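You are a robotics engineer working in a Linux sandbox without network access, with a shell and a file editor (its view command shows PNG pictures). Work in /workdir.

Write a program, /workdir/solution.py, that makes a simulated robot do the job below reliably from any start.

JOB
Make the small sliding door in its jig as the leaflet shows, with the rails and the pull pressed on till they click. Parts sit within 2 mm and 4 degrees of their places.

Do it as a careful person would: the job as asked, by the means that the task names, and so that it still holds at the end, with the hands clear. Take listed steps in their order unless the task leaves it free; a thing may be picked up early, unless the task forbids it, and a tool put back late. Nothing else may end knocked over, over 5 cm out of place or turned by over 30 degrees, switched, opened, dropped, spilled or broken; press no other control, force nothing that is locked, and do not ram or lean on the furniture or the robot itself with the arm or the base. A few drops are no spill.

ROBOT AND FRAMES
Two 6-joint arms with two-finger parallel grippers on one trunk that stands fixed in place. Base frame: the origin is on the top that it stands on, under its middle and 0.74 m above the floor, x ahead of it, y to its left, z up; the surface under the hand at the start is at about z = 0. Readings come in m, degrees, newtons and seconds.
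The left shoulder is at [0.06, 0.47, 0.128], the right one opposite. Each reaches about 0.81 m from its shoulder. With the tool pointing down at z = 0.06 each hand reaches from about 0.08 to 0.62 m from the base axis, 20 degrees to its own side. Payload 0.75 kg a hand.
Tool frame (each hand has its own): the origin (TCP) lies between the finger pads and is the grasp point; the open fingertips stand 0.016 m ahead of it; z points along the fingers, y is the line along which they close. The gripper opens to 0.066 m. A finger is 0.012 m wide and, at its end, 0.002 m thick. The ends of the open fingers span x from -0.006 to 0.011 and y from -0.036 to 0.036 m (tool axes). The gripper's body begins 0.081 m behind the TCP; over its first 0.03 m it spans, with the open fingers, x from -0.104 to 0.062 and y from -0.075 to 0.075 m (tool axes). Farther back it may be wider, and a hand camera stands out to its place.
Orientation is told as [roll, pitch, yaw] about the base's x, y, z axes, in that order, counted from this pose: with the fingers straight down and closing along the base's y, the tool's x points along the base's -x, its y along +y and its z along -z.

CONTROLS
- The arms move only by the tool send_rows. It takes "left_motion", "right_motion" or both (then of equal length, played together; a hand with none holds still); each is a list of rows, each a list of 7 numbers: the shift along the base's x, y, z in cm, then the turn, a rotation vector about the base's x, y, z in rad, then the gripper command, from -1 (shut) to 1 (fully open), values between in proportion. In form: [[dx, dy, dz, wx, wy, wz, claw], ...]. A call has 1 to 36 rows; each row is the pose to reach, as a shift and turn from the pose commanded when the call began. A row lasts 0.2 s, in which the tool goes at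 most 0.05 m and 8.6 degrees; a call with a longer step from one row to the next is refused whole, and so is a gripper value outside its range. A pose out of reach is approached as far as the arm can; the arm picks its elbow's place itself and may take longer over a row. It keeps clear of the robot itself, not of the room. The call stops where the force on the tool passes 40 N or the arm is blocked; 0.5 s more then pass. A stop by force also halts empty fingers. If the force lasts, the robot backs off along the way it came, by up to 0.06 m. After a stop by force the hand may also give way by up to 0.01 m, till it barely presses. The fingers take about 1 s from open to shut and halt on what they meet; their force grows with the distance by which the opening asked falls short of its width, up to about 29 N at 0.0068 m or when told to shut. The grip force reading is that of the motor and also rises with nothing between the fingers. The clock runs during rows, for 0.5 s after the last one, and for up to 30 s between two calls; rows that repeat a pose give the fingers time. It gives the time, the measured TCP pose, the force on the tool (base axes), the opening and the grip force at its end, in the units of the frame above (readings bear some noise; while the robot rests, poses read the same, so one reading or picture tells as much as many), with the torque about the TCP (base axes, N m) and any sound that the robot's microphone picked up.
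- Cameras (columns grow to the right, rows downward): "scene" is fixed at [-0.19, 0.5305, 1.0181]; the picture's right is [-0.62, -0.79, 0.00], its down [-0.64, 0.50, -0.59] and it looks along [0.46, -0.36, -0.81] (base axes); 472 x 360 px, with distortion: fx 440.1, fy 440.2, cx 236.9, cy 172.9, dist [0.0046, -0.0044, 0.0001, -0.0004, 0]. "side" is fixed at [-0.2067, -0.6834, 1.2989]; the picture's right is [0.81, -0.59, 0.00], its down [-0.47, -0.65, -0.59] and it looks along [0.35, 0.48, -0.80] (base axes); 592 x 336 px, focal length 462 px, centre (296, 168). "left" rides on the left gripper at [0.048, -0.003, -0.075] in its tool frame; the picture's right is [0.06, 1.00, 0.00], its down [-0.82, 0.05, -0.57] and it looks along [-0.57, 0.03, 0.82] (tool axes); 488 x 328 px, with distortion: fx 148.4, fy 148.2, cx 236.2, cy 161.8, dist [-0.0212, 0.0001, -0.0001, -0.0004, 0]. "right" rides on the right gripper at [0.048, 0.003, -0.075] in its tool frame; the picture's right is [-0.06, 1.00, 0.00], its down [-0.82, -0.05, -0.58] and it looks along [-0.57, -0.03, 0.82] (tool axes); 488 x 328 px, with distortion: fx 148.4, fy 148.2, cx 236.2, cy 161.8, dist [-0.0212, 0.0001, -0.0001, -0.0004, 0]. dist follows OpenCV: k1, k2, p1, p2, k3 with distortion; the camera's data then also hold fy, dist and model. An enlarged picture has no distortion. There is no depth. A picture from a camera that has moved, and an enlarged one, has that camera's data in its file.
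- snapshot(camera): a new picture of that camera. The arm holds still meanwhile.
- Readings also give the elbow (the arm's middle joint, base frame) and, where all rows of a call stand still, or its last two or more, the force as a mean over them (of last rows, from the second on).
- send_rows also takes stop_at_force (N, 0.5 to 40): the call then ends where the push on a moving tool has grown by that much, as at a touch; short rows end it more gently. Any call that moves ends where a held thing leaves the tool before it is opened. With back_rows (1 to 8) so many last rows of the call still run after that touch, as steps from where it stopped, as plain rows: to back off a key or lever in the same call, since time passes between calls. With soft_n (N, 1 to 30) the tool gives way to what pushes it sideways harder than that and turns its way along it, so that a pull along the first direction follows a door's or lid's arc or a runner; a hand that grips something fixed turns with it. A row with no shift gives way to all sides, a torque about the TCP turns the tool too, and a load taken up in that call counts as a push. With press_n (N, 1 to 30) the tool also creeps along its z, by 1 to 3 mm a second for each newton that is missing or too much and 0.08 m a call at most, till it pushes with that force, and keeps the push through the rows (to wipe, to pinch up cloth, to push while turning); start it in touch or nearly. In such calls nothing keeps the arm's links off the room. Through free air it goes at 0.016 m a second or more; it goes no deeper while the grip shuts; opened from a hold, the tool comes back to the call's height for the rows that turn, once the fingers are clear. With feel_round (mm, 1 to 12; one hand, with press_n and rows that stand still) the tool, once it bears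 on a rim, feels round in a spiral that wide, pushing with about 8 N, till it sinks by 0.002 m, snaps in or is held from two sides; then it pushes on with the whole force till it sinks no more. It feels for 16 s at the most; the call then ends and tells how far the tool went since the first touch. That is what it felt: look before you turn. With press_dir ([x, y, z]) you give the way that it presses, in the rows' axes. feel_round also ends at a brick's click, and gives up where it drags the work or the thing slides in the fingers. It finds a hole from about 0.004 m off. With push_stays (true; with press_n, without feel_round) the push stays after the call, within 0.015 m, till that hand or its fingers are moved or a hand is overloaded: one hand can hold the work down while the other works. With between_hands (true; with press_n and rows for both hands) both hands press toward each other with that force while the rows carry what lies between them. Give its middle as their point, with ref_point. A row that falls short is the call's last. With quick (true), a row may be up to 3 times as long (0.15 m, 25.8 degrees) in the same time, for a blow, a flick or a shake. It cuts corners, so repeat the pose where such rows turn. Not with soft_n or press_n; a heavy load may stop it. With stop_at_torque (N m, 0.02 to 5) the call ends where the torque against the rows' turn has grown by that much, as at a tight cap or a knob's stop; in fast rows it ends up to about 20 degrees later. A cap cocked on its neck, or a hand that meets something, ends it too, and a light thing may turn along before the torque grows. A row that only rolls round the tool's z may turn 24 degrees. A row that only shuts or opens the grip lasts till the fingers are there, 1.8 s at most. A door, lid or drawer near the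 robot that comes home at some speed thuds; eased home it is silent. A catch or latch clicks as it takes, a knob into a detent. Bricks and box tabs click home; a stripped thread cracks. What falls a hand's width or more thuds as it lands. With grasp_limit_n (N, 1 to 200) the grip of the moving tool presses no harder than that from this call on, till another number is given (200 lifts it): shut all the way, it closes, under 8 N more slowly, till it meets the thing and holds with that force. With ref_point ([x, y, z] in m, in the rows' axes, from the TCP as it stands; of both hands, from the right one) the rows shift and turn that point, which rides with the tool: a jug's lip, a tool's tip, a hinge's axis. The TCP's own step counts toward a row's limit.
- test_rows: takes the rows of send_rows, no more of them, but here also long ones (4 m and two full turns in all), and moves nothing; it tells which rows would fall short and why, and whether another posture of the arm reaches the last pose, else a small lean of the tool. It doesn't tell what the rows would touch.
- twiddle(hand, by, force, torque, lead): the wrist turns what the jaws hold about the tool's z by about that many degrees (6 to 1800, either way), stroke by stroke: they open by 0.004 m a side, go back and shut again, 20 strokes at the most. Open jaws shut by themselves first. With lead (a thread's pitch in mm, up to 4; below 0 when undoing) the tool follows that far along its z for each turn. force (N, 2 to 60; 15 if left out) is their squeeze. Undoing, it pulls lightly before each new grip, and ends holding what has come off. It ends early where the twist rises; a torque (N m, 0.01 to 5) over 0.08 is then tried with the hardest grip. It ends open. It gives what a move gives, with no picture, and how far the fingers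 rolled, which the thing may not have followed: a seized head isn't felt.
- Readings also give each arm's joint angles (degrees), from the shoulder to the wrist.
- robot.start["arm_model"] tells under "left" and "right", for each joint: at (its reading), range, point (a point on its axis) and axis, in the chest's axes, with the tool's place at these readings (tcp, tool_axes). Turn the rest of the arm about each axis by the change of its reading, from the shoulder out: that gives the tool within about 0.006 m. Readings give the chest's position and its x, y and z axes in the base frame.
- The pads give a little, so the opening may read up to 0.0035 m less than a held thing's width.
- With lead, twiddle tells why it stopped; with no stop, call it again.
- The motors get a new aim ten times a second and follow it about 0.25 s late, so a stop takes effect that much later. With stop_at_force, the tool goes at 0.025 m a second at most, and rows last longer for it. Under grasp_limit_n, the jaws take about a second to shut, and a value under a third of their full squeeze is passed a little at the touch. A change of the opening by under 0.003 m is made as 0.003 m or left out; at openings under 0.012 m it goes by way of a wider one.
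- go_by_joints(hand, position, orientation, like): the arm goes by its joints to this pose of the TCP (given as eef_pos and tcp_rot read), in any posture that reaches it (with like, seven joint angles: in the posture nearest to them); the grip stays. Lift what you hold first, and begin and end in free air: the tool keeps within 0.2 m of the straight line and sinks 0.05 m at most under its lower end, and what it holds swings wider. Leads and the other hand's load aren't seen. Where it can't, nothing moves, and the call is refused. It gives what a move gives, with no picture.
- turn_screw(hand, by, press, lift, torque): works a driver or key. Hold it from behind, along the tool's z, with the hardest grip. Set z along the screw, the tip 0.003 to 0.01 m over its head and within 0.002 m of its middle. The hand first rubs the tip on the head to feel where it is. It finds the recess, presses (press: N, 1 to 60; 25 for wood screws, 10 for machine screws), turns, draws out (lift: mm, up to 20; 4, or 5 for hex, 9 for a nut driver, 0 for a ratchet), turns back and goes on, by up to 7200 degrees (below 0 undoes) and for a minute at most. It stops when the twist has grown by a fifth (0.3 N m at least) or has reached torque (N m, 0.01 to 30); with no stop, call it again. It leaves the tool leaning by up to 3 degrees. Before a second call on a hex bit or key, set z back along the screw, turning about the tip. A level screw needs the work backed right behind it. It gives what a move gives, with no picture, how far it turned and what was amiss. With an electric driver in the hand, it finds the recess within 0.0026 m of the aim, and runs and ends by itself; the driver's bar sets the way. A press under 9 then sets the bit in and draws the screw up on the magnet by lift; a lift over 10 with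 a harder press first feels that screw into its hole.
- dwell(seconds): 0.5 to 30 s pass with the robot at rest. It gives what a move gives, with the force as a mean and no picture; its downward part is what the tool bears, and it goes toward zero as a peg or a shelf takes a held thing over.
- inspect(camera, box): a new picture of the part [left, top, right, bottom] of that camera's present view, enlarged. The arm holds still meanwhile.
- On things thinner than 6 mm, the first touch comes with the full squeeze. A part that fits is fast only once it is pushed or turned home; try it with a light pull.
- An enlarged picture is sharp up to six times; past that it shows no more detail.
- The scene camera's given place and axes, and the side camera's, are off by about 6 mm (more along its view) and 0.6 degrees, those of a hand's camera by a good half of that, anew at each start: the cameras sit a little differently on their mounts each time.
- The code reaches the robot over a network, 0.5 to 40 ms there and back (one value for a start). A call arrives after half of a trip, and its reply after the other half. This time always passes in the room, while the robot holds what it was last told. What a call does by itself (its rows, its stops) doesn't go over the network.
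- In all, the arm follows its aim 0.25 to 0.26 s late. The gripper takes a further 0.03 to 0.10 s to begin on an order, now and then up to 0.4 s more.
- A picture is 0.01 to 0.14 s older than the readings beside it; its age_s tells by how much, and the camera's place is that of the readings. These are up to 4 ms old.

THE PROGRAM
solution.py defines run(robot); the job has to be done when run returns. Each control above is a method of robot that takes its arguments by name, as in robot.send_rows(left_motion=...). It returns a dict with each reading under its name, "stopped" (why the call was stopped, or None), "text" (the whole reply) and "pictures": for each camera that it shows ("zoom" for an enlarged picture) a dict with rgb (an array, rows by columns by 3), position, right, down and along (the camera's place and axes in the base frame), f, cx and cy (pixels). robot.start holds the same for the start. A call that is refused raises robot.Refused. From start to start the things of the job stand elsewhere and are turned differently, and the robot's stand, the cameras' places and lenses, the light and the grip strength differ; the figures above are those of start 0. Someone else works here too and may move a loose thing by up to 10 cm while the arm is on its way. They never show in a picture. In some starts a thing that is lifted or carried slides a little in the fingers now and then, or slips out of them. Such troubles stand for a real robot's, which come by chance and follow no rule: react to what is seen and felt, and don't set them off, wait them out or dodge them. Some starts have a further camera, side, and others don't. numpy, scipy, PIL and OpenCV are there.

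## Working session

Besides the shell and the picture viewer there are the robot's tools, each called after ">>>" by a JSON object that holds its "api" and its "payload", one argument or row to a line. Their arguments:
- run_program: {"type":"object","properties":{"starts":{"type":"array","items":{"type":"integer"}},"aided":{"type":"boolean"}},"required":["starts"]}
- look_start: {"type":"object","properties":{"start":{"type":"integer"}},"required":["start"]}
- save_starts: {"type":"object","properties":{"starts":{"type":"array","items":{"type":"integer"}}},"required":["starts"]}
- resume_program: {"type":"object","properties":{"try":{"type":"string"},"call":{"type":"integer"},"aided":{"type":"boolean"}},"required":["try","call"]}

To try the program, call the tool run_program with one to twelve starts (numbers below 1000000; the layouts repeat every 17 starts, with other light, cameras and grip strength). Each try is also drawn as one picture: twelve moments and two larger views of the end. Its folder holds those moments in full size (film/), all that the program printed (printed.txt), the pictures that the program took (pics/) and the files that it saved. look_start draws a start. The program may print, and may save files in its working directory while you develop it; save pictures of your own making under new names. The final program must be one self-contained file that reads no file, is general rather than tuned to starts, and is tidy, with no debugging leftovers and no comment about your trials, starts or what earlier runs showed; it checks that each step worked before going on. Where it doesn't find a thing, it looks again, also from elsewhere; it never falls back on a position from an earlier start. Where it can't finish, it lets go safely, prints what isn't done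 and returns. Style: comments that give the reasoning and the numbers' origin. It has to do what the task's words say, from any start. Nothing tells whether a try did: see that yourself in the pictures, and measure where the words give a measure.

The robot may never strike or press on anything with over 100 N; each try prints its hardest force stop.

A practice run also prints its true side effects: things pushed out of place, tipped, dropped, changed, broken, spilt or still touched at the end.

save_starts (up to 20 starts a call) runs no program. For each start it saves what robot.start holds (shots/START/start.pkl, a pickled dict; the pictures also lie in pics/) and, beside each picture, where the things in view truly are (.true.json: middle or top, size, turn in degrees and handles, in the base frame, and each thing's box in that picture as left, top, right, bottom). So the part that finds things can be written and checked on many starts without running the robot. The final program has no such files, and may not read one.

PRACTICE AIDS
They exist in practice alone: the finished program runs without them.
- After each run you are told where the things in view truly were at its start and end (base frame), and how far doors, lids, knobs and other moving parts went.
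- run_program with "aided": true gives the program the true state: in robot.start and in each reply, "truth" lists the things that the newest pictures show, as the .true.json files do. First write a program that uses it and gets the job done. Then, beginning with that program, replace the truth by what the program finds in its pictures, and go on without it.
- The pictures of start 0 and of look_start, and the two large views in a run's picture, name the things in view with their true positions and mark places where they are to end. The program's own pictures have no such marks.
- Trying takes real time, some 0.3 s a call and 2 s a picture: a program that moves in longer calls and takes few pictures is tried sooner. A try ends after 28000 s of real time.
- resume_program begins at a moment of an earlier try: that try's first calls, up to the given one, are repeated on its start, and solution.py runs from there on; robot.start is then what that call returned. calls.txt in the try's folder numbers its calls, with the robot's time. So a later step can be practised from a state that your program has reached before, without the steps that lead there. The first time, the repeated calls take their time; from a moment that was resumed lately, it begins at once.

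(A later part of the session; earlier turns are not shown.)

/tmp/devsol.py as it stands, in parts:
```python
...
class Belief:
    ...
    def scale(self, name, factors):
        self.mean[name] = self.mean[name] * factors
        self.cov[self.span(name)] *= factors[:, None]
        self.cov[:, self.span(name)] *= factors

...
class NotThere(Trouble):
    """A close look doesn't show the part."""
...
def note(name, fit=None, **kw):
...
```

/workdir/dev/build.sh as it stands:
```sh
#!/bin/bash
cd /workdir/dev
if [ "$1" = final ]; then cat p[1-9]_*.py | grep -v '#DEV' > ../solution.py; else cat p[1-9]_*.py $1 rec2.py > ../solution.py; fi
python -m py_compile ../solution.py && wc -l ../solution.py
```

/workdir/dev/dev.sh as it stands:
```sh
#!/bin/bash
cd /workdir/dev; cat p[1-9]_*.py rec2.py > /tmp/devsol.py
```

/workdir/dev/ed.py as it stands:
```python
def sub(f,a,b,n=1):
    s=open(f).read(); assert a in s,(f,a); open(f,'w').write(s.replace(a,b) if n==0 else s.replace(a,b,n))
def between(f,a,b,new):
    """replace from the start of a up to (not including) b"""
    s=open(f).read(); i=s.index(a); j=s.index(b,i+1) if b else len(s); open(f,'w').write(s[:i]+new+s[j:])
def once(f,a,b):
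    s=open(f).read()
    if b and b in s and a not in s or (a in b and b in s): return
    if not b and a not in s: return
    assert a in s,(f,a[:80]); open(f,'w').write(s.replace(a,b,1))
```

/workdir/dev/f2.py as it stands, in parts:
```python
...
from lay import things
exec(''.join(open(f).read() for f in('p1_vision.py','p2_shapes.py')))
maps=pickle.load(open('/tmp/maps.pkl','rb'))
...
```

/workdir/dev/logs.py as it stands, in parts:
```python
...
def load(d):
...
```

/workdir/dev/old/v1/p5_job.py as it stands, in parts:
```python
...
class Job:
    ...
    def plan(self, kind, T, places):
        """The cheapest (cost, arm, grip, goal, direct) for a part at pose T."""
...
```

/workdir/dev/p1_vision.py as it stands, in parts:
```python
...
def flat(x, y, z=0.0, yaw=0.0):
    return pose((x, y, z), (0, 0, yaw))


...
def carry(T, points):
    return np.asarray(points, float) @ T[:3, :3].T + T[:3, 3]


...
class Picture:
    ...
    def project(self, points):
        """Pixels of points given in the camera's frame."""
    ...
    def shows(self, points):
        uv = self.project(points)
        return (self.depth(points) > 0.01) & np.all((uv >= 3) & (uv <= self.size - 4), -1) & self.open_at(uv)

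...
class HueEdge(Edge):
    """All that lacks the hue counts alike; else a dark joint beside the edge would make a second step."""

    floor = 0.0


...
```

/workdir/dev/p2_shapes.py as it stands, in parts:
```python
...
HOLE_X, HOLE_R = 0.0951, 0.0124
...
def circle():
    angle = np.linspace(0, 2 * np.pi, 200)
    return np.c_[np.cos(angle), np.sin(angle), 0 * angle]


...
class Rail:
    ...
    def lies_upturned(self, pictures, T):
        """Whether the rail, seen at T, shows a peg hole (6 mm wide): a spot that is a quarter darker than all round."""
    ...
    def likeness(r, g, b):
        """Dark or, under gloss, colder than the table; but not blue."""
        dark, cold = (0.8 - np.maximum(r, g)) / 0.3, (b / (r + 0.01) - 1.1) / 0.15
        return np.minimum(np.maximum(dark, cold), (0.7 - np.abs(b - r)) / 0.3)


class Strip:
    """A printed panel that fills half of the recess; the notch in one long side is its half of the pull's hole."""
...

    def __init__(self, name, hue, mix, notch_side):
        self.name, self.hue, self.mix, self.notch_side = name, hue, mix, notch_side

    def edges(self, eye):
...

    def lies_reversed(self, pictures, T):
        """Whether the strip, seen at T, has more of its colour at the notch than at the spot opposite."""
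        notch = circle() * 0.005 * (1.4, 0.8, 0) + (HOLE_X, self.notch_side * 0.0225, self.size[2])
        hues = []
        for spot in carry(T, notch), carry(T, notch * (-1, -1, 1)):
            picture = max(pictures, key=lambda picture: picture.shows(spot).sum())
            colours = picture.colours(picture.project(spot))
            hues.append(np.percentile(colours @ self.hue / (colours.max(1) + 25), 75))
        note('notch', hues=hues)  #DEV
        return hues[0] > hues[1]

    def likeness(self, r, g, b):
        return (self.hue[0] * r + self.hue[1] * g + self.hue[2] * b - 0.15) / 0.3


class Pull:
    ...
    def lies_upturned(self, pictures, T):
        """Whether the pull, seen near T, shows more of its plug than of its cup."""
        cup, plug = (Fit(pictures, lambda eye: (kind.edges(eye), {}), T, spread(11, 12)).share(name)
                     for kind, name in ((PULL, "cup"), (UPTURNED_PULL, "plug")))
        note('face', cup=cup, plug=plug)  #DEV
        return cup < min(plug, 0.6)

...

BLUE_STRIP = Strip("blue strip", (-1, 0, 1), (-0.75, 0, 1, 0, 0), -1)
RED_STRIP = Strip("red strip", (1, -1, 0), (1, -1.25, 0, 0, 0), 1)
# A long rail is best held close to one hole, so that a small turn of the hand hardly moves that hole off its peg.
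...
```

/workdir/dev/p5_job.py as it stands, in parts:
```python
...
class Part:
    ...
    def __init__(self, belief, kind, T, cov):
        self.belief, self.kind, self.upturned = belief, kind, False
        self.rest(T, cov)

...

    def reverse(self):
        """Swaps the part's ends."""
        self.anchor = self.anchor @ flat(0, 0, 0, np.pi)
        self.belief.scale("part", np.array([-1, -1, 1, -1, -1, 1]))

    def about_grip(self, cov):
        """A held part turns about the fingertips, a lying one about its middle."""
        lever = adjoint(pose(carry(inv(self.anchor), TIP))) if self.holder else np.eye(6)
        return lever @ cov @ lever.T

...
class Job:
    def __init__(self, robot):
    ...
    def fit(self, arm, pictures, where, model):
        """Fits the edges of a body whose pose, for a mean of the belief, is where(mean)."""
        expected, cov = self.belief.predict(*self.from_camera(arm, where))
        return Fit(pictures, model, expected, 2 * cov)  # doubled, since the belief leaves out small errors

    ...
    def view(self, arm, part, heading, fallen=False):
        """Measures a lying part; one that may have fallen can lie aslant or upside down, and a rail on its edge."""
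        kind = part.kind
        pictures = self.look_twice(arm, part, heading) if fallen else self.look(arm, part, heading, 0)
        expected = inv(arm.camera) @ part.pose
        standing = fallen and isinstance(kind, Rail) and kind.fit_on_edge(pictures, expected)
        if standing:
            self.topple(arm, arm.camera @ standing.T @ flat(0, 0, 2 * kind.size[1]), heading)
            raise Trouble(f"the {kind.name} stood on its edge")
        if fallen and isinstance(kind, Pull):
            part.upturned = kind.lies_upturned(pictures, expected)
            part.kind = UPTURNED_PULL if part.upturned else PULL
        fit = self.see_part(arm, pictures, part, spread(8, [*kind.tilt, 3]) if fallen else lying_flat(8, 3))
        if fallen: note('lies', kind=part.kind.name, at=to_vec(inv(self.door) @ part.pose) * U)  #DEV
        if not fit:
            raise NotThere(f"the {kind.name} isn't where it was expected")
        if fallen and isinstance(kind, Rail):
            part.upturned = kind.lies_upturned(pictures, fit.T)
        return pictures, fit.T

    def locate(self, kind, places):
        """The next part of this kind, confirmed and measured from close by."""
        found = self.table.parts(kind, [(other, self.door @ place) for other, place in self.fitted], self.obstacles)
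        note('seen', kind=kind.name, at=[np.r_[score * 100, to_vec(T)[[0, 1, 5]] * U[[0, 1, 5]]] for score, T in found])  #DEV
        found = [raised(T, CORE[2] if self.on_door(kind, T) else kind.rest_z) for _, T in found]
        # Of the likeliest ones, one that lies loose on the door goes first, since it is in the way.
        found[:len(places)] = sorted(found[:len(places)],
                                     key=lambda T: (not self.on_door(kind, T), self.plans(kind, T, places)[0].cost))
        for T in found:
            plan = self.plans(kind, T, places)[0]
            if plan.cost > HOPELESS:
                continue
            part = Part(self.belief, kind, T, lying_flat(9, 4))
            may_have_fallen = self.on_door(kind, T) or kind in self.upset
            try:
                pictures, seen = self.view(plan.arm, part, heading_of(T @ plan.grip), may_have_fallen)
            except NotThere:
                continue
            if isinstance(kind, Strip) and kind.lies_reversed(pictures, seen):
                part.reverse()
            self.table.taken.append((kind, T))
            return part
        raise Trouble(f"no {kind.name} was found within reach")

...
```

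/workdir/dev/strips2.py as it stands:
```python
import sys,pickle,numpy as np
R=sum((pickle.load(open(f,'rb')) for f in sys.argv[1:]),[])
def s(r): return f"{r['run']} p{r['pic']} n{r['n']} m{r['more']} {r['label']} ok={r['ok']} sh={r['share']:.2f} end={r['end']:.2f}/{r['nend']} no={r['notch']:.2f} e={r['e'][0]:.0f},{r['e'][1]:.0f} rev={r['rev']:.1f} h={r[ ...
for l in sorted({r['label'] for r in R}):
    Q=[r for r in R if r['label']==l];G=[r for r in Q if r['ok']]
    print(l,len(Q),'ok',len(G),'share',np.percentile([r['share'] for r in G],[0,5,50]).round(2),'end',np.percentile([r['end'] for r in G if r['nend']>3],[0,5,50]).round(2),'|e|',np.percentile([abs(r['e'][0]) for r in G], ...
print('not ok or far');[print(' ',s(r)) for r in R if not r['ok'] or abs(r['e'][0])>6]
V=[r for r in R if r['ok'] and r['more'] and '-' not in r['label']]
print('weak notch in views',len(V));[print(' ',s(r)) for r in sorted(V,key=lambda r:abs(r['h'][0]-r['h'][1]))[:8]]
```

```bash
cd /workdir/dev; python - <<'EOF'
from ed import *
once('p1_vision.py','''        value = np.einsum("pak,pmk->pam", rgb, self.mix)
''','''        value = np.maximum(np.einsum("pak,pmk->pam", rgb, self.mix), self.floor[:, None, None])
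''')
EOF
bash dev.sh; export OMP_NUM_THREADS=1; (python strips.py /tmp/sb1.pkl 033 028 020 2>&1 | cut -c1-200 | tail -5) & (python strips.py /tmp/sb2.pkl 029 030 021 2>&1 | cut -c1-200 | tail -5); wait; python strips2.py /tmp/sb1.pkl /tmp/sb2.pkl | grep -v -E '020_59|028_89'
```

```text
548
552
blue 396 ok 380 share [0.58 0.86 0.95] end [0.53 0.88 1.  ] |e| [1.4 3.5 4.4]
blue-held 144 ok 144 share [0.69 0.75 0.85] end [0.52 0.85 1.  ] |e| [1.5 3.4 4.8]
red 394 ok 392 share [0.64 0.72 0.76] end [0.33 0.52 0.64] |e| [1.4 3.6 7.9]
red-held 166 ok 165 share [0.5  0.59 0.75] end [0.36 0.45 0.64] |e| [ 1.6  3.9 14.6]
not ok or far
  021_76 p67 n6 m1 blue ok=False sh=0.00 end=0.00/51 no=0.00 e=92,-10 rev=3.0 h=0.26,-0.22
  021_76 p109 n6 m1 blue ok=False sh=0.00 end=0.00/47 no=0.00 e=92,-11 rev=3.0 h=0.39,-0.25
  029_117 p43 n3 m1 red ok=False sh=0.70 end=0.00/9 no=0.17 e=-25,3 rev=0.0 h=0.60,0.61
  029_117 p46 n3 m0 red ok=False sh=0.75 end=0.00/11 no=0.14 e=-28,3 rev=0.0 h=0.60,0.61
weak notch in views 600
  020_60 p113 n6 m1 red ok=True sh=0.64 end=0.61/33 no=0.50 e=1,4 rev=3.1 h=0.30,0.62
  020_60 p83 n6 m1 red ok=True sh=0.75 end=0.64/33 no=0.58 e=2,4 rev=3.1 h=0.29,0.62
  021_83 p43 n3 m1 red ok=True sh=0.81 end=0.44/9 no=0.00 e=0,-3 rev=3.1 h=0.29,0.63
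  030_118 p58 n6 m1 red ok=True sh=0.75 end=0.71/52 no=0.40 e=2,5 rev=3.1 h=0.26,0.60
  029_117 p73 n3 m1 red ok=True sh=0.81 end=0.56/9 no=0.00 e=-1,-4 rev=3.1 h=0.26,0.60
  020_60 p116 n3 m1 red ok=True sh=0.78 end=0.69/26 no=0.45 e=1,4 rev=3.1 h=0.26,0.61
  021_71 p72 n6 m1 red ok=True sh=0.73 end=0.71/52 no=0.30 e=-4,-0 rev=3.1 h=0.26,0.61
  033_124 p79 n6 m1 red ok=True sh=0.74 end=0.72/50 no=0.30 e=-0,-4 rev=3.1 h=0.23,0.58
```

```bash
cd /workdir/dev; python - <<'EOF'
import pickle,numpy as np
R=pickle.load(open('/tmp/sb1.pkl','rb'))+pickle.load(open('/tmp/sb2.pkl','rb'))
for l in('red','blue'):
    V=[r for r in R if r['ok'] and r['more'] and r['label']==l]
    print(l,'notch',np.percentile([min(r['h']) for r in V],[0,50,95,99,100]).round(2),'plain',np.percentile([max(r['h']) for r in V],[0,1,5,50,100]).round(2))
EOF
grep -h ' notch hues' ../runs/0*/log.txt | awk '{print $NF}' | sed 's/hues=//' | awk -F/ '{lo=$1<$2?$1:$2; hi=$1<$2?$2:$1; print hi, lo}' | sort -n | awk 'NR<=5'; grep -h ' notch hues' ../runs/0*/log.txt | wc -l
```

```text
red notch [0.01 0.16 0.25 0.27 0.3 ] plain [0.57 0.58 0.59 0.61 0.65]
blue notch [-0.54 -0.34 -0.23 -0.19 -0.12] plain [0.36 0.38 0.48 0.56 0.65]
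0.3642 -0.4762
0.3736 -0.4646
0.3761 -0.4725
0.3815 -0.4687
0.3818 -0.3991
285
```

```bash
cd /workdir/dev; python - <<'EOF'
from ed import *
s=open('p2_shapes.py').read()
if 'def lies_reversed' in s:
    between('p2_shapes.py','    def lies_reversed(','    def likeness(self, r, g, b):','''    def notch_end(self, pictures, T):
        """1 if the strip, seen at T, shows its notch where it belongs, -1 if at the spot opposite, 0 if in doubt.

        Each of the two spots that is in view has a vote.
        """
        notch = circle() * 0.005 * (1.4, 0.8, 0) + (HOLE_X, self.notch_side * 0.0225, self.size[2])
        votes = 0
        for end in (1, -1):
            spot = carry(T, notch * (end, end, 1))
            picture = max(pictures, key=lambda picture: picture.shows(spot).sum())
            if picture.shows(spot).mean() > 0.5:
                colours = picture.colours(picture.project(spot))
                hue = np.percentile(colours @ self.hue / (colours.max(1) + 25), 75)
                note('notch', end=end, hue=hue)  #DEV
                votes += end if hue < self.least_hue else -end
        return np.sign(votes)

''')
once('p2_shapes.py','''    def __init__(self, name, hue, mix, notch_side):
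        self.name, self.hue, self.mix, self.notch_side = name, hue, mix, notch_side
''','''    def __init__(self, name, hue, least_hue, mix, notch_side):
        self.name, self.hue, self.mix, self.notch_side = name, hue, mix, notch_side
        self.least_hue = least_hue  # against the brightness: midway between the print and the wood or table under it
''')
once('p2_shapes.py','Strip("blue strip", (-1, 0, 1), (-0.75','Strip("blue strip", (-1, 0, 1), 0.12, (-0.75')
once('p2_shapes.py','Strip("red strip", (1, -1, 0), (1, -1.25','Strip("red strip", (1, -1, 0), 0.44, (1, -1.25')
s=open('p5_job.py').read()
if 'def reverse(' in s:
    between('p5_job.py','    def reverse(','    def about_grip(','''    def orient(self, notch_end):
        """The first look tells which end of a strip is which; the later ones have to agree."""
        if notch_end < 0 and not self.oriented:
            self.anchor = self.anchor @ flat(0, 0, 0, np.pi)
            self.belief.scale("part", np.array([-1, -1, 1, -1, -1, 1]))
        elif notch_end <= 0:
            raise NotThere(f"the notch of the {self.kind.name} isn't where it was expected")
        self.oriented = True

''')
once('p5_job.py','self.belief, self.kind, self.upturned = belief, kind, False','self.belief, self.kind, self.upturned, self.oriented = belief, kind, False, False')
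once('p5_job.py','''            part.upturned = kind.lies_upturned(pictures, fit.T)
        return pictures, fit.T
''','''            part.upturned = kind.lies_upturned(pictures, fit.T)
        if isinstance(kind, Strip):
            part.orient(kind.notch_end(pictures, fit.T))
''')
once('p5_job.py','pictures, seen = self.view(plan.arm','self.view(plan.arm') if 'pictures, seen = self.view(plan.arm' in open('p5_job.py').read() and False else None
s=open('p5_job.py').read()
s=s.replace('pictures, seen = self.view(plan.arm','self.view(plan.arm').replace('''            if isinstance(kind, Strip) and kind.lies_reversed(pictures, seen):
                part.reverse()
''','')
open('p5_job.py','w').write(s)
once('p1_vision.py','"""All that lacks the hue counts alike; else a dark joint beside the edge would make a second step."""','"""All that lacks the hue counts alike; else a dark joint near the edge would make a second step."""')
EOF
grep -n 'lies_reversed\|reverse()\|orient' p*.py; bash dev.sh
cd /workdir; grep -Ev ' steer | test | sink | align | held |TEXT' runs/033_start134/log.txt | awk '/seen kind=pull/{p=1} p' | grep -E 'face|lies|TROUBLE|gripped|pressed|down' | head -50 | cut -c1-200
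```

```text
p5_job.py:29:        self.belief, self.kind, self.upturned, self.oriented = belief, kind, False, False
p5_job.py:36:    def orient(self, notch_end):
p5_job.py:38:        if notch_end < 0 and not self.oriented:
p5_job.py:43:        self.oriented = True
p5_job.py:254:            part.orient(kind.notch_end(pictures, fit.T))
c827 p149 t695 gripped w=0.0386 miss=[0.3 -0.6 0.4 0.0 0.1 -0.1] tip=[-0.3 0.6 4.1]
c858 p155 t718 down d=[0.1 -0.0 0.2 -0.4 0.1 0.2] push=2.939 k=False T=brass:281,11,25,-51,0
c894 p164 t750 gripped w=0.0386 miss=[-0.0 0.3 -0.1 -0.1 -0.2 0.0] tip=[0.0 -0.4 4.6]
c930 p170 t776 down d=[-1.2 0.5 10.7 0.4 0.2 0.4] push=10.34 k=False T=brass:281,165,25,-51,0
c1004 p171 t868 pressed at=[3.7 9.3 7.8] push=28.11 k=False T=brass:278,162,24,-44,25
c1030 p177 t888 face cup=0.9474 plug=0.6316
c1030 p177 t888 lies kind=pull at=[93.2 0.4 17.8 -23.1 11.2 44.2] T=brass:278,162,24,-47,26
c1120 p178 t1005 pressed at=[8.8 -0.1 2.5] push=28.77 k=False T=brass:279,168,24,-41,26
c1170 p184 t1044 gripped w=0.0381 miss=[3.3 1.1 -4.8 -0.3 -0.6 0.1] tip=[-3.2 -1.1 9.3]
c1201 p190 t1065 down d=[0.0 0.6 11.0 -0.0 0.4 0.2] push=8.579 k=False T=brass:281,166,25,-34,3
c1288 p191 t1181 pressed at=[7.6 3.3 7.4] push=29.06 k=False T=brass:279,168,24,-28,26
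c1312 p197 t1200 face cup=0.5789 plug=0.7
c1312 p197 t1200 lies kind=pull at=[96.5 3.6 23.3 -12.6 15.0 44.5] T=brass:279,167,24,-21,26
c1346 p203 t1224 TROUBLE why=the fingers missed the pull T=brass:278,161,25,-12,21
c1383 p221 t1284 face cup=1 plug=0.6471
c1383 p221 t1284 lies kind=pull at=[91.8 5.1 18.3 -0.0 0.0 20.6] T=brass:278,162,25,-12,21
c1412 p227 t1305 TROUBLE why=the fingers missed the pull T=brass:271,154,30,-3,40
c1452 p245 t1367 face cup=1 plug=0.6111
c1452 p245 t1367 lies kind=pull at=[88.4 13.5 18.0 -0.0 -0.0 -7.2] T=brass:268,159,25,20,0
c1479 p251 t1388 gripped w=0.0379 miss=[-0.1 -0.6 -0.4 -0.1 0.1 -0.3] tip=[0.1 0.6 4.9]
c1514 p257 t1412 down d=[0.2 -0.2 11.5 -0.3 -0.2 -0.1] push=9.581 k=False T=brass:282,165,25,29,0
c1597 p258 t1505 pressed at=[11.6 -6.5 10.7] push=34.29 k=False T=brass:291,175,25,38,0
c1623 p264 t1524 face cup=1 plug=0.619
c1623 p264 t1524 lies kind=pull at=[105.2 -9.5 18.3 0.1 -2.0 -0.0] T=brass:291,175,25,38,0
c1654 p270 t1548 gripped w=0.0384 miss=[-0.6 -0.7 0.0 -0.0 0.2 0.3] tip=[0.6 0.7 4.5]
c1697 p276 t1577 down d=[-2.0 -1.2 11.3 -0.3 0.3 -0.1] push=10.99 k=False T=brass:282,164,25,38,0
c1782 p277 t1691 pressed at=[-3.0 10.1 7.1] push=27.65 k=False T=brass:277,162,23,48,25
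c1805 p283 t1707 face cup=1 plug=0.3889
c1805 p283 t1707 lies kind=pull at=[92.5 0.8 17.5 -23.7 -0.3 0.1] T=brass:277,162,24,48,26
c1881 p284 t1814 pressed at=[0.9 5.8 1.7] push=29.91 k=False T=brass:279,163,24,62,26
c1930 p290 t1851 TROUBLE why=the fingers missed the pull T=brass:302,162,25,54,0
c1967 p308 t1910 face cup=0.6875 plug=0.6471
c1967 p308 t1910 lies kind=pull at=[92.0 -20.4 17.7 0.0 -0.0 -62.5] T=brass:303,162,25,53,0
c1995 p314 t1932 gripped w=0.0387 miss=[0.1 0.7 -0.4 0.2 -0.2 -0.2] tip=[-0.0 -0.7 4.9]
c2029 p320 t1957 down d=[-0.9 -0.2 10.2 0.1 0.2 0.3] push=12.32 k=False T=brass:281,165,25,-19,1
c2108 p321 t2059 pressed at=[-3.5 23.6 10.8] push=31.54 k=False T=brass:296,181,25,-3,0
c2132 p327 t2077 face cup=0.1333 plug=0.3333
c2132 p327 t2077 lies kind=pull at=[93.4 -0.1 9.7 -0.0 0.0 -135.0] T=brass:303,182,25,15,0
c2132 p327 t2077 TROUBLE why=the pull isn't where it was expected T=brass:303,182,25,15,0
c2169 p345 t2135 face cup=1 plug=0.6842
c2169 p345 t2135 lies kind=pull at=[111.2 -21.2 18.8 -0.2 -5.0 -62.5] T=brass:303,182,25,15,0
c2196 p351 t2158 gripped w=0.0378 miss=[-0.4 -0.8 -6.6 -0.3 -0.1 0.2] tip=[0.5 0.7 11.1]
c2233 p357 t2185 down d=[-0.3 0.0 10.5 -0.2 0.1 -0.0] push=11.77 k=False T=brass:282,166,25,76,0
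c2326 p358 t2304 pressed at=[2.8 7.4 7.7] push=29.69 k=False T=brass:279,168,24,85,26
c2350 p364 t2321 face cup=1 plug=0.4118
c2350 p364 t2321 lies kind=pull at=[96.7 0.0 17.8 -24.0 -0.1 0.0] T=brass:279,168,24,91,26
c2424 p365 t2427 pressed at=[0.4 7.8 2.4] push=33.01 k=False T=brass:279,168,24,89,26
c2471 p371 t2463 TROUBLE why=the fingers missed the pull T=brass:302,162,25,67,0
c2509 p389 t2529 face cup=1 plug=0.6
c2509 p389 t2529 lies kind=pull at=[91.7 -20.3 18.1 -0.0 -0.0 -48.6] T=brass:302,162,25,67,0
```

```bash
cd /workdir; grep ' face ' runs/03*/log.txt | sed 's/runs.//; s/.log.txt:/ /' | awk '{print $1,$6,$7}' | sort -k2 | head -24
```

```text
032_start122 cup=0.0625 plug=0.7647
031_start125 cup=0.07143 plug=0.7368
033_start135 cup=0.1111 plug=0.7368
033_start134 cup=0.1333 plug=0.3333
033_start134 cup=0.1667 plug=0.4
033_start134 cup=0.5789 plug=0.7
033_start134 cup=0.6875 plug=0.6471
033_start134 cup=0.7222 plug=0.7
033_start134 cup=0.9474 plug=0.6316
033_start134 cup=1 plug=0.3889
033_start134 cup=1 plug=0.4118
033_start134 cup=1 plug=0.5556
033_start134 cup=1 plug=0.6
033_start134 cup=1 plug=0.6111
033_start134 cup=1 plug=0.619
033_start134 cup=1 plug=0.6316
033_start134 cup=1 plug=0.6471
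033_start134 cup=1 plug=0.6842
032_start122 cup=1 plug=0.7368
033_start134 cup=1 plug=0.7895
033_start132 cup=1 plug=0.8947
```

```bash
cd /workdir/dev; python - <<'EOF'
from ed import *
once('p2_shapes.py','return cup < min(plug, 0.6)','return cup < plug / 2')
once('p2_shapes.py','"""Whether the pull, seen near T, shows more of its plug than of its cup."""','"""Whether the pull, seen near T, shows far more of a plug than of a cup, whose floor can pass for a plug."""')
EOF
python - <<'EOF'
s=open('/workdir/E').read()
if 'YAW' not in s:
    s=s.replace('''        if w: out.append(f"{n[0]}{np.linalg.norm(q-w):.1f}")''','''        if w: out.append(f"{n[0]}{np.linalg.norm(q-w):.1f}"+(' YAW' if n in('red','blue') and abs(y+90)>2 else '')+(' TILT' if t>1.5 else ''))''')
    open('/workdir/E','w').write(s)
EOF
mkdir -p old/v11; cp p[1-5]_*.py old/v11/; bash build.sh; bash dev.sh; ../E 033
```

```text
1915 ../solution.py
124 r0.8 b0.8 l0.3 s1.0 l0.8 s1.0 b1.1
131 r0.8 b0.8 l0.2 s0.0 l0.2 s0.0 b0.4
132 r0.8 b0.8 l0.2 s0.0 l0.2 s0.0 b0.4
133 r0.2 b0.8 l0.2 s0.0 l0.2 s0.0 b0.4
134 r1.3 YAW b1.0 l0.2 s0.0 l0.2 s0.0 b24.5
135 r0.8 b0.8 l0.2 s0.0 l0.2 s0.0 b0.4
136 r0.2 b0.2 l0.2 s0.0 l0.2 s0.0 b0.4
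137 r1.1 b0.1 l0.0 s0.8 l0.5 s0.2 b0.5
138 r0.8 b0.2 l0.2 s0.0 l0.2 s0.0 b0.4
139 r0.2 b0.8 l0.2 s0.0 l0.2 s0.0 b0.4
140 r0.2 b1.3 l0.2 s0.0 l0.2 s0.0 b0.4
141 r0.9 b1.0 l0.5 s0.4 l0.8 s0.8 b0.6
```

>>> {"api": "run_program", "payload": {
  "starts": [134,117,142,143,144,145,146,147,148,149,150,151],
  "aided": true
}}

```text
start 134: the program ran to its end; ended at 936 s after 1043 calls; force stops 0; side effects: none; picture: runs/034_start134/film.png
truly, at the start (base frame, m): red blossom strip middle [0.224, 0.388, 0.018], turned -88.0 degrees; blue wave strip middle [0.227, -0.26, 0.018], turned -117.0 degrees; long black rail middle [0.413, 0.414, 0.006], turned 87.0 degrees; short black rail middle [0.429, -0.103, 0.006], turned -1.0 degrees; long black rail middle [0.326, 0.403, 0.006], turned -94.0 degrees; short black rail middle [0.112, -0.034, 0.006], turned 90.0 degrees; brass pull middle [0.427, -0.358, 0.007], turned -89.0 degrees; strip rest middle [0.227, -0.26, 0.008], turned -115.0 degrees; door leaflet middle [0.579, 0.152, 0.133], turned -88.0 degrees
truly, at the end (base frame, m): red blossom strip middle [0.309, 0.071, 0.016], turned -90.0 degrees; blue wave strip middle [0.252, 0.07, 0.016], turned -90.0 degrees; long black rail middle [0.218, 0.071, 0.024], turned 90.0 degrees; short black rail middle [0.28, 0.211, 0.024], turned 90.0 degrees; long black rail middle [0.342, 0.071, 0.024], turned -90.0 degrees; short black rail middle [0.28, -0.069, 0.024], turned 90.0 degrees; brass pull middle [0.28, 0.166, 0.015], turned -20.0 degrees; strip rest middle [0.224, 0.388, 0.008], turned -89.0 degrees; strip rest middle [0.227, -0.26, 0.008], turned -115.0 degrees
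Setback: the red strip has moved.
The door is assembled.

start 117: the program ran to its end; ended at 850 s after 973 calls; force stops 0; side effects: none; picture: runs/034_start117/film.png
truly, at the start (base frame, m): red blossom strip middle [0.224, 0.388, 0.018], turned -88.0 degrees; blue wave strip middle [0.227, -0.26, 0.018], turned -117.0 degrees; long black rail middle [0.413, 0.414, 0.006], turned 87.0 degrees; short black rail middle [0.429, -0.103, 0.006], turned -1.0 degrees; long black rail middle [0.326, 0.403, 0.006], turned -94.0 degrees; short black rail middle [0.112, -0.034, 0.006], turned 90.0 degrees; brass pull middle [0.427, -0.358, 0.007], turned -89.0 degrees; strip rest middle [0.227, -0.26, 0.008], turned -115.0 degrees; door leaflet middle [0.579, 0.152, 0.133], turned -88.0 degrees; sliding door core middle [0.281, 0.07, 0.015], turned -90.0 degrees
truly, at the end (base frame, m): red blossom strip middle [0.309, 0.069, 0.016], turned -90.0 degrees; blue wave strip middle [0.251, 0.069, 0.016], turned -90.0 degrees; long black rail middle [0.218, 0.069, 0.024], turned 90.0 degrees; short black rail middle [0.28, 0.209, 0.024], turned 90.0 degrees; long black rail middle [0.342, 0.069, 0.024], turned -90.0 degrees; short black rail middle [0.28, -0.071, 0.024], turned 90.0 degrees; brass pull middle [0.28, 0.164, 0.015], turned -31.0 degrees; strip rest middle [0.224, 0.388, 0.008], turned -89.0 degrees; strip rest middle [0.227, -0.26, 0.008], turned -115.0 degrees
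The door is assembled.

start 142: the program ran to its end; ended at 897 s after 962 calls; force stops 0; side effects: none; picture: runs/034_start142/film.png
truly, at the start (base frame, m): red blossom strip middle [0.107, 0.244, 0.018], turned -117.0 degrees; blue wave strip middle [0.228, -0.307, 0.018], turned -94.0 degrees; long black rail middle [0.289, 0.369, 0.006], turned -94.0 degrees; short black rail middle [0.381, -0.177, 0.006], turned -100.0 degrees; long black rail middle [0.365, 0.363, 0.006], turned -80.0 degrees; short black rail middle [0.393, -0.279, 0.006], turned -164.0 degrees; brass pull middle [0.091, -0.1, 0.007], turned 177.0 degrees; strip rest middle [0.228, -0.307, 0.008], turned -92.0 degrees; strip rest middle [0.107, 0.244, 0.008], turned -118.0 degrees
truly, at the end (base frame, m): red blossom strip middle [0.309, 0.021, 0.016], turned -90.0 degrees; blue wave strip middle [0.251, 0.021, 0.016], turned -90.0 degrees; long black rail middle [0.218, 0.021, 0.024], turned -90.0 degrees; short black rail middle [0.28, -0.119, 0.024], turned -90.0 degrees; long black rail middle [0.342, 0.021, 0.024], turned -90.0 degrees; short black rail middle [0.28, 0.161, 0.024], turned -90.0 degrees; brass pull middle [0.28, 0.116, 0.015], turned -178.0 degrees; strip rest middle [0.228, -0.306, 0.008], turned -92.0 degrees; strip rest middle [0.107, 0.244, 0.008], turned -118.0 degrees
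Setback: the fingers missed the pull.
The door is assembled.

start 143: the program ran to its end; ended at 792 s after 943 calls; force stops 0; side effects: none; picture: runs/034_start143/film.png
truly, at the start (base frame, m): red blossom strip middle [0.235, 0.401, 0.018], turned -95.0 degrees; blue wave strip middle [0.222, -0.251, 0.018], turned -92.0 degrees; long black rail middle [0.107, 0.168, 0.006], turned 74.0 degrees; short black rail middle [0.339, -0.147, 0.006], turned -151.0 degrees; long black rail middle [0.499, 0.413, 0.006], turned -146.0 degrees; short black rail middle [0.429, -0.189, 0.006], turned 9.0 degrees; brass pull middle [0.096, -0.171, 0.007], turned 68.0 degrees
truly, at the end (base frame, m): red blossom strip middle [0.308, 0.071, 0.016], turned -90.0 degrees; blue wave strip middle [0.251, 0.071, 0.016], turned -90.0 degrees; long black rail middle [0.218, 0.071, 0.024], turned 90.0 degrees; short black rail middle [0.281, -0.069, 0.024], turned -90.0 degrees; long black rail middle [0.342, 0.071, 0.024], turned 90.0 degrees; short black rail middle [0.28, 0.211, 0.024], turned 90.0 degrees; brass pull middle [0.28, 0.166, 0.015], turned 33.0 degrees; strip rest middle [0.235, 0.401, 0.008], turned -97.0 degrees; strip rest middle [0.222, -0.251, 0.008], turned -91.0 degrees
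The door is assembled.

start 144: the program ran to its end; ended at 727 s after 840 calls; force stops 0; side effects: none; picture: runs/034_start144/film.png
truly, at the start (base frame, m): red blossom strip middle [0.135, 0.221, 0.018], turned -86.0 degrees; blue wave strip middle [0.221, -0.365, 0.018], turned -91.0 degrees; long black rail middle [0.283, 0.365, 0.006], turned -92.0 degrees; short black rail middle [0.141, -0.22, 0.006], turned -3.0 degrees; long black rail middle [0.407, 0.308, 0.006], turned -93.0 degrees; short black rail middle [0.34, -0.367, 0.006], turned -124.0 degrees; brass pull middle [0.321, -0.462, 0.007], turned -39.0 degrees; strip rest middle [0.135, 0.221, 0.008], turned -87.0 degrees; strip rest middle [0.221, -0.365, 0.008], turned -90.0 degrees; sliding door core middle [0.281, -0.03, 0.015], turned -90.0 degrees; door leaflet middle [0.58, 0.014, 0.133], turned -99.0 degrees; red maple pane middle [0.326, -1.04, 0.07], turned 0.0 degrees
truly, at the end (base frame, m): red blossom strip middle [0.309, -0.031, 0.016], turned -90.0 degrees; blue wave strip middle [0.251, -0.031, 0.016], turned -90.0 degrees; long black rail middle [0.218, -0.031, 0.024], turned -90.0 degrees; short black rail middle [0.28, 0.109, 0.024], turned 90.0 degrees; long black rail middle [0.342, -0.031, 0.024], turned -90.0 degrees; short black rail middle [0.28, -0.171, 0.024], turned -90.0 degrees; brass pull middle [0.28, 0.064, 0.015], turned 141.0 degrees; strip rest middle [0.221, -0.365, 0.008], turned -90.0 degrees; strip rest middle [0.135, 0.221, 0.008], turned -87.0 degrees
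The door is assembled.

start 145: the program ran to its end; ended at 865 s after 1023 calls; force stops 0; side effects: none; picture: runs/034_start145/film.png
truly, at the start (base frame, m): red blossom strip middle [0.137, 0.25, 0.018], turned -99.0 degrees; blue wave strip middle [0.108, -0.23, 0.018], turned -68.0 degrees; long black rail middle [0.434, 0.218, 0.006], turned 105.0 degrees; short black rail middle [0.452, -0.133, 0.006], turned 5.0 degrees; long black rail middle [0.322, 0.338, 0.006], turned -80.0 degrees; short black rail middle [0.298, -0.308, 0.006], turned 30.0 degrees; brass pull middle [0.283, -0.401, 0.007], turned 72.0 degrees; sliding door core middle [0.281, -0.03, 0.015], turned -90.0 degrees; strip rest middle [0.108, -0.23, 0.008], turned -67.0 degrees; door leaflet middle [0.618, -0.027, 0.133], turned -91.0 degrees
truly, at the end (base frame, m): red blossom strip middle [0.309, -0.03, 0.016], turned -90.0 degrees; blue wave strip middle [0.252, -0.031, 0.016], turned -90.0 degrees; long black rail middle [0.343, -0.03, 0.024], turned 90.0 degrees; short black rail middle [0.28, 0.11, 0.024], turned 90.0 degrees; long black rail middle [0.219, -0.03, 0.024], turned -90.0 degrees; short black rail middle [0.281, -0.17, 0.024], turned 90.0 degrees; brass pull middle [0.281, 0.065, 0.015], turned 122.0 degrees; strip rest middle [0.137, 0.25, 0.008], turned -101.0 degrees; strip rest middle [0.108, -0.23, 0.008], turned -67.0 degrees
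The door is assembled.

start 146: the program ran to its end; ended at 810 s after 946 calls; force stops 0; side effects: none; picture: runs/034_start146/film.png
truly, at the start (base frame, m): red blossom strip middle [0.292, 0.421, 0.018], turned -103.0 degrees; blue wave strip middle [0.109, -0.194, 0.018], turned -116.0 degrees; long black rail middle [0.11, 0.161, 0.006], turned -84.0 degrees; short black rail middle [0.33, -0.172, 0.006], turned 94.0 degrees; long black rail middle [0.432, 0.356, 0.006], turned -75.0 degrees; short black rail middle [0.432, 0.001, 0.006], turned 142.0 degrees; brass pull middle [0.346, -0.291, 0.007], turned -121.0 degrees; sliding door core middle [0.281, 0.07, 0.015], turned -90.0 degrees; door leaflet middle [0.619, 0.086, 0.133], turned -91.0 degrees
truly, at the end (base frame, m): red blossom strip middle [0.308, 0.07, 0.016], turned -90.0 degrees; blue wave strip middle [0.252, 0.07, 0.016], turned -90.0 degrees; long black rail middle [0.218, 0.07, 0.024], turned -90.0 degrees; short black rail middle [0.281, -0.07, 0.024], turned 90.0 degrees; long black rail middle [0.342, 0.07, 0.024], turned -90.0 degrees; short black rail middle [0.28, 0.21, 0.024], turned -90.0 degrees; brass pull middle [0.28, 0.165, 0.015], turned -76.0 degrees; strip rest middle [0.292, 0.421, 0.008], turned -104.0 degrees; strip rest middle [0.109, -0.194, 0.008], turned -115.0 degrees
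The door is assembled.

start 147: the program ran to its end; ended at 960 s after 1060 calls; force stops 0; side effects: none; picture: runs/034_start147/film.png
truly, at the start (base frame, m): red blossom strip middle [0.109, 0.189, 0.018], turned -96.0 degrees; blue wave strip middle [0.222, -0.366, 0.018], turned -91.0 degrees; long black rail middle [0.282, 0.307, 0.006], turned -91.0 degrees; short black rail middle [0.34, -0.395, 0.006], turned -81.0 degrees; long black rail middle [0.414, 0.223, 0.006], turned -98.0 degrees; short black rail middle [0.062, -0.203, 0.006], turned -161.0 degrees; brass pull middle [0.502, -0.273, 0.007], turned 37.0 degrees; sliding door core middle [0.281, -0.03, 0.015], turned -90.0 degrees; red maple pane middle [0.326, -1.04, 0.07], turned 0.0 degrees
truly, at the end (base frame, m): red blossom strip middle [0.308, -0.03, 0.016], turned -90.0 degrees; blue wave strip middle [0.252, -0.03, 0.016], turned -90.0 degrees; long black rail middle [0.342, -0.03, 0.024], turned -90.0 degrees; short black rail middle [0.281, -0.171, 0.024], turned -90.0 degrees; long black rail middle [0.218, -0.031, 0.024], turned -90.0 degrees; short black rail middle [0.28, 0.109, 0.024], turned -90.0 degrees; brass pull middle [0.28, 0.064, 0.015], turned 72.0 degrees; strip rest middle [0.222, -0.366, 0.008], turned -89.0 degrees; strip rest middle [0.109, 0.189, 0.008], turned -98.0 degrees
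Setback: the left arm was stopped on its way.
The door is assembled.

start 148: the program ran to its end; ended at 1167 s after 1327 calls; force stops 0; side effects: none; picture: runs/034_start148/film.png
truly, at the start (base frame, m): red blossom strip middle [0.225, 0.326, 0.018], turned -88.0 degrees; blue wave strip middle [0.266, -0.359, 0.018], turned -95.0 degrees; long black rail middle [0.303, 0.35, 0.006], turned -85.0 degrees; short black rail middle [0.104, -0.028, 0.006], turned -175.0 degrees; long black rail middle [0.093, 0.246, 0.006], turned -113.0 degrees; short black rail middle [0.419, -0.428, 0.006], turned -27.0 degrees; brass pull middle [0.058, -0.286, 0.007], turned 7.0 degrees; strip rest middle [0.266, -0.359, 0.008], turned -94.0 degrees; strip rest middle [0.225, 0.326, 0.008], turned -90.0 degrees
truly, at the end (base frame, m): red blossom strip middle [0.309, -0.029, 0.016], turned -90.0 degrees; blue wave strip middle [0.252, -0.029, 0.016], turned -90.0 degrees; long black rail middle [0.218, -0.03, 0.024], turned -90.0 degrees; short black rail middle [0.28, 0.111, 0.024], turned -90.0 degrees; long black rail middle [0.342, -0.029, 0.024], turned 90.0 degrees; short black rail middle [0.28, -0.169, 0.024], turned 90.0 degrees; brass pull middle [0.28, 0.066, 0.015], turned -4.0 degrees; strip rest middle [0.266, -0.359, 0.008], turned -94.0 degrees; strip rest middle [0.225, 0.326, 0.008], turned -90.0 degrees
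Setback: the blue strip slipped out of the fingers.
Setback: the blue strip slipped out of the fingers.
The door is assembled.

start 149: the program ran to its end; ended at 950 s after 1102 calls; force stops 0; side effects: none; picture: runs/034_start149/film.png
truly, at the start (base frame, m): red blossom strip middle [0.14, 0.276, 0.018], turned -117.0 degrees; blue wave strip middle [0.255, -0.367, 0.018], turned -90.0 degrees; long black rail middle [0.312, 0.318, 0.006], turned 99.0 degrees; short black rail middle [0.378, -0.259, 0.006], turned -9.0 degrees; long black rail middle [0.428, 0.224, 0.006], turned 72.0 degrees; short black rail middle [0.448, -0.36, 0.006], turned -88.0 degrees; brass pull middle [0.011, -0.332, 0.007], turned -16.0 degrees; sliding door core middle [0.281, -0.03, 0.015], turned -90.0 degrees; door leaflet middle [0.61, 0.02, 0.133], turned -89.0 degrees; strip rest middle [0.14, 0.276, 0.008], turned -118.0 degrees; strip rest middle [0.255, -0.367, 0.008], turned -89.0 degrees
truly, at the end (base frame, m): red blossom strip middle [0.309, -0.03, 0.016], turned -90.0 degrees; blue wave strip middle [0.252, -0.029, 0.016], turned -90.0 degrees; long black rail middle [0.342, -0.029, 0.024], turned 90.0 degrees; short black rail middle [0.28, 0.11, 0.024], turned 90.0 degrees; long black rail middle [0.218, -0.03, 0.024], turned 90.0 degrees; short black rail middle [0.281, -0.17, 0.024], turned -90.0 degrees; brass pull middle [0.28, 0.065, 0.015], turned -35.0 degrees; strip rest middle [0.255, -0.367, 0.008], turned -89.0 degrees; strip rest middle [0.14, 0.276, 0.008], turned -118.0 degrees
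The door is assembled.

start 150: the program ran to its end; ended at 886 s after 1028 calls; force stops 0; side effects: none; picture: runs/034_start150/film.png
truly, at the start (base frame, m): red blossom strip middle [0.254, 0.45, 0.018], turned -81.0 degrees; blue wave strip middle [0.238, -0.254, 0.018], turned -88.0 degrees; long black rail middle [0.417, 0.303, 0.006], turned -89.0 degrees; short black rail middle [0.371, -0.171, 0.006], turned -123.0 degrees; long black rail middle [0.353, 0.491, 0.006], turned -96.0 degrees; short black rail middle [0.085, -0.028, 0.006], turned -14.0 degrees; brass pull middle [0.397, -0.28, 0.007], turned 89.0 degrees; strip rest middle [0.254, 0.45, 0.008], turned -83.0 degrees; door leaflet middle [0.55, 0.134, 0.133], turned -91.0 degrees
truly, at the end (base frame, m): red blossom strip middle [0.259, 0.069, 0.016], turned -90.0 degrees; blue wave strip middle [0.202, 0.069, 0.016], turned -90.0 degrees; long black rail middle [0.292, 0.069, 0.024], turned -90.0 degrees; short black rail middle [0.23, -0.071, 0.024], turned -90.0 degrees; long black rail middle [0.168, 0.069, 0.024], turned 90.0 degrees; short black rail middle [0.231, 0.209, 0.024], turned 90.0 degrees; brass pull middle [0.231, 0.164, 0.015], turned 117.0 degrees; strip rest middle [0.254, 0.451, 0.008], turned -83.0 degrees; strip rest middle [0.238, -0.254, 0.008], turned -87.0 degrees
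The door is assembled.

start 151: the program ran to its end; ended at 785 s after 892 calls; force stops 0; side effects: none; picture: runs/034_start151/film.png
truly, at the start (base frame, m): red blossom strip middle [0.224, 0.388, 0.018], turned -88.0 degrees; blue wave strip middle [0.227, -0.26, 0.018], turned -117.0 degrees; long black rail middle [0.413, 0.414, 0.006], turned 87.0 degrees; short black rail middle [0.429, -0.103, 0.006], turned -1.0 degrees; long black rail middle [0.326, 0.403, 0.006], turned -94.0 degrees; short black rail middle [0.112, -0.034, 0.006], turned 90.0 degrees; brass pull middle [0.427, -0.358, 0.007], turned -89.0 degrees; strip rest middle [0.227, -0.26, 0.008], turned -115.0 degrees; door leaflet middle [0.579, 0.152, 0.133], turned -88.0 degrees
truly, at the end (base frame, m): red blossom strip middle [0.308, 0.071, 0.016], turned -90.0 degrees; blue wave strip middle [0.252, 0.071, 0.016], turned -90.0 degrees; long black rail middle [0.342, 0.071, 0.024], turned 90.0 degrees; short black rail middle [0.28, 0.211, 0.024], turned 90.0 degrees; long black rail middle [0.218, 0.071, 0.024], turned -90.0 degrees; short black rail middle [0.28, -0.069, 0.024], turned 90.0 degrees; brass pull middle [0.28, 0.166, 0.015], turned -55.0 degrees; strip rest middle [0.224, 0.388, 0.008], turned -89.0 degrees; strip rest middle [0.227, -0.26, 0.008], turned -115.0 degrees
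Setback: the long rail has moved.
The door is assembled.
```

```bash
cd /workdir; ./E 034; for s in 134 142 147 151; do echo == $s; grep -Ev ' steer | test | sink | align | held ' runs/034_start$s/log.txt | grep -v 'TEXT text=stops so far' | grep -B7 -A1 TROUBLE | cut -c1-330; done
```

```text
117 r0.8 b0.8 l0.2 s0.0 l0.2 s0.0 b0.4
134 r0.8 b1.0 l0.2 s0.0 l0.2 s0.0 b0.4
142 r0.8 b0.8 l0.2 s0.0 l0.2 s0.0 b0.4
143 r0.4 b1.1 l0.5 s0.8 l0.0 s0.2 b0.5
144 r0.8 b0.8 l0.2 s0.0 l0.2 s0.0 b0.4
145 r0.1 b1.1 l0.5 s0.8 l0.0 s0.2 b0.5
146 r0.4 b0.1 l0.5 s0.8 l0.0 s0.2 b0.5
147 r0.9 b0.8 l0.8 s0.8 l0.5 s0.4 b0.6
148 r0.8 b0.3 l0.8 s0.2 l0.3 s0.2 b0.4
149 r0.6 b0.8 l0.8 s0.4 l0.5 s0.8 b0.6
150 r0.6 b0.1 l0.0 s0.2 l0.5 s0.8 b0.9
151 r0.2 b0.2 l0.2 s0.0 l0.2 s0.0 b0.4
== 134
c228 p51 t203 seen kind=red strip at=[79.8 222.0 396.0 90.0]
c233 p54 t208 fit what=where good=True share=0.7395/0.7395 d=[-16.0 2.5 -0.9 -0.3 0.0 2.1] found={end:5/9 notch:2/8 side:81/102}
c233 p54 t208 notch end=-1 hue=0.5883
c234 p54 t208 plan kind=red strip cost=0.1008 arm=left at=[219.5 380.3 16.0 -0.0 -0.0 92.1] grip=[-2.7 0.0 13.0 0.0 0.0 180.0] goal=[0.0 -28.2 0.0] direct=True
c239 p57 t212 fit what=where good=True share=0.7759/0.7759 d=[-0.6 -0.2 -0.3 -0.2 -0.1 0.1] found={end:4/9 side:86/107}
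c239 p57 t212 notch end=-1 hue=0.6129
c245 p60 t217 fit what=where good=True share=0.7164/0.7164 d=[0.0 -0.2 -0.0 0.0 -0.1 0.0] found={end:0/11 side:96/123}
c245 p60 t217 TROUBLE why=the red strip has moved T=blue:251,70,16,-90,0
c251 p61 t229 fit what=door_at good=True share=0.9848/0.9848 d=[0.7 -1.5 0.0 -0.1 -0.1 0.1] found={core:60/60 hole:3/5 jig:67/67}
== 142
c761 p156 t662 relax F=[-0.6 -4.8 0.6] push=1.217 at=[97.7 -106.3 30.3]
c762 p156 t663 relax F=[-0.3 7.3 -0.8] push=-1.852 at=[97.7 -106.3 29.9]
c763 p156 t664 relax F=[-0.4 -7.5 1.3] push=2.39 at=[97.7 -105.1 28.5]
c764 p156 t664 relax F=[0.7 6.2 -0.4] push=-1.337 at=[97.8 -105.1 28.2]
c765 p156 t665 relax F=[0.4 -8.1 0.0] push=1.278 at=[97.6 -103.9 25.8]
c766 p156 t666 relax F=[-0.2 6.3 -1.3] push=-2.213 at=[97.9 -105.4 29.0]
c767 p156 t666 relax F=[0.2 -6.5 0.8] push=1.784 at=[97.9 -105.2 28.9]
c769 p156 t669 TROUBLE why=the fingers missed the pull T=brass:83,-101,7,-175,0
c769 p156 t669 relax F=[-1.0 7.2 -0.5] push=-1.535 at=[98.0 -105.6 32.3]
== 147
c122 p40 t127 notch end=-1 hue=0.6122
c123 p40 t127 plan kind=red strip cost=0.2367 arm=left at=[110.4 189.0 16.0 0.1 -0.1 83.9] grip=[-2.7 0.0 13.0 0.0 0.0 180.0] goal=[0.0 -28.2 0.0] direct=True
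c127 p43 t129 fit what=where good=True share=0.7661/0.7661 d=[-0.0 -0.3 0.1 0.1 -0.1 -0.0] found={end:16/25 notch:4/10 side:75/89}
c127 p43 t129 notch end=1 hue=0.16
c127 p43 t129 notch end=-1 hue=0.6166
c132 p46 t132 fit what=where good=True share=0.7985/0.7985 d=[1.0 0.2 0.9 -0.0 0.2 -0.0] found={end:6/11 side:101/123}
c152 p46 t148 gripped w=0.0551 miss=[-0.8 0.3 0.1 0.1 0.3 -0.2] tip=[0.8 -0.3 -3.1]
c153 p46 t149 TROUBLE why=the left arm was stopped on its way T=red:106,206,18,-95,0
c159 p47 t161 fit what=door_at good=True share=0.9615/0.9615 d=[0.1 -0.5 -0.3 0.0 0.0 0.1] found={core:56/58 hole:2/5 jig:67/67}
== 151
c201 p58 t181 settle off=[-0.2 -0.9 0.8 -0.2 -0.9 -0.0 -0.2 -0.5 0.6 -0.2 -0.5 -0.3]
c201 p58 t181 DONE kind=red strip T=red:310,70,16,-90,0
c201 p58 t181 seen kind=long rail at=[94.7 405.0 411.0 87.0]/[86.6 321.0 393.0 84.0]/[38.1 54.0 -27.0 177.0]/[34.3 423.0 -105.0 90.0]/[26.3 -51.0 -495.0 90.0]
c205 p61 t186 fit what=where good=True share=0.9008/0.9008 d=[3.9 -5.9 0.3 0.0 0.0 0.5] found={end:10/10 side:99/111}
c206 p61 t186 plan kind=long rail cost=0.1717 arm=left at=[410.8 414.5 0.0 -0.0 0.0 87.5] grip=[92.3 -0.0 18.5 0.0 0.0 180.0] goal=[0.0 -61.8 0.0] direct=True
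c210 p64 t188 fit what=where good=True share=0.9667/0.9667 d=[-0.0 0.2 0.1 -0.0 -0.1 -0.0] found={end:10/10 side:106/110}
c215 p67 t190 fit what=where good=False share=0.06061/0.5703 d=[0.2 -21.2 -0.2 -0.0 0.1 0.5] found={end:0/11 side:73/117}
c215 p67 t190 TROUBLE why=the long rail has moved T=long:432,356,6,88,0
c220 p68 t200 fit what=door_at good=True share=0.8978/0.8978 d=[-0.1 -0.3 -0.6 0.0 0.0 0.1] found={0:27/27 1:20/24 core:54/54 jig:66/81}
```

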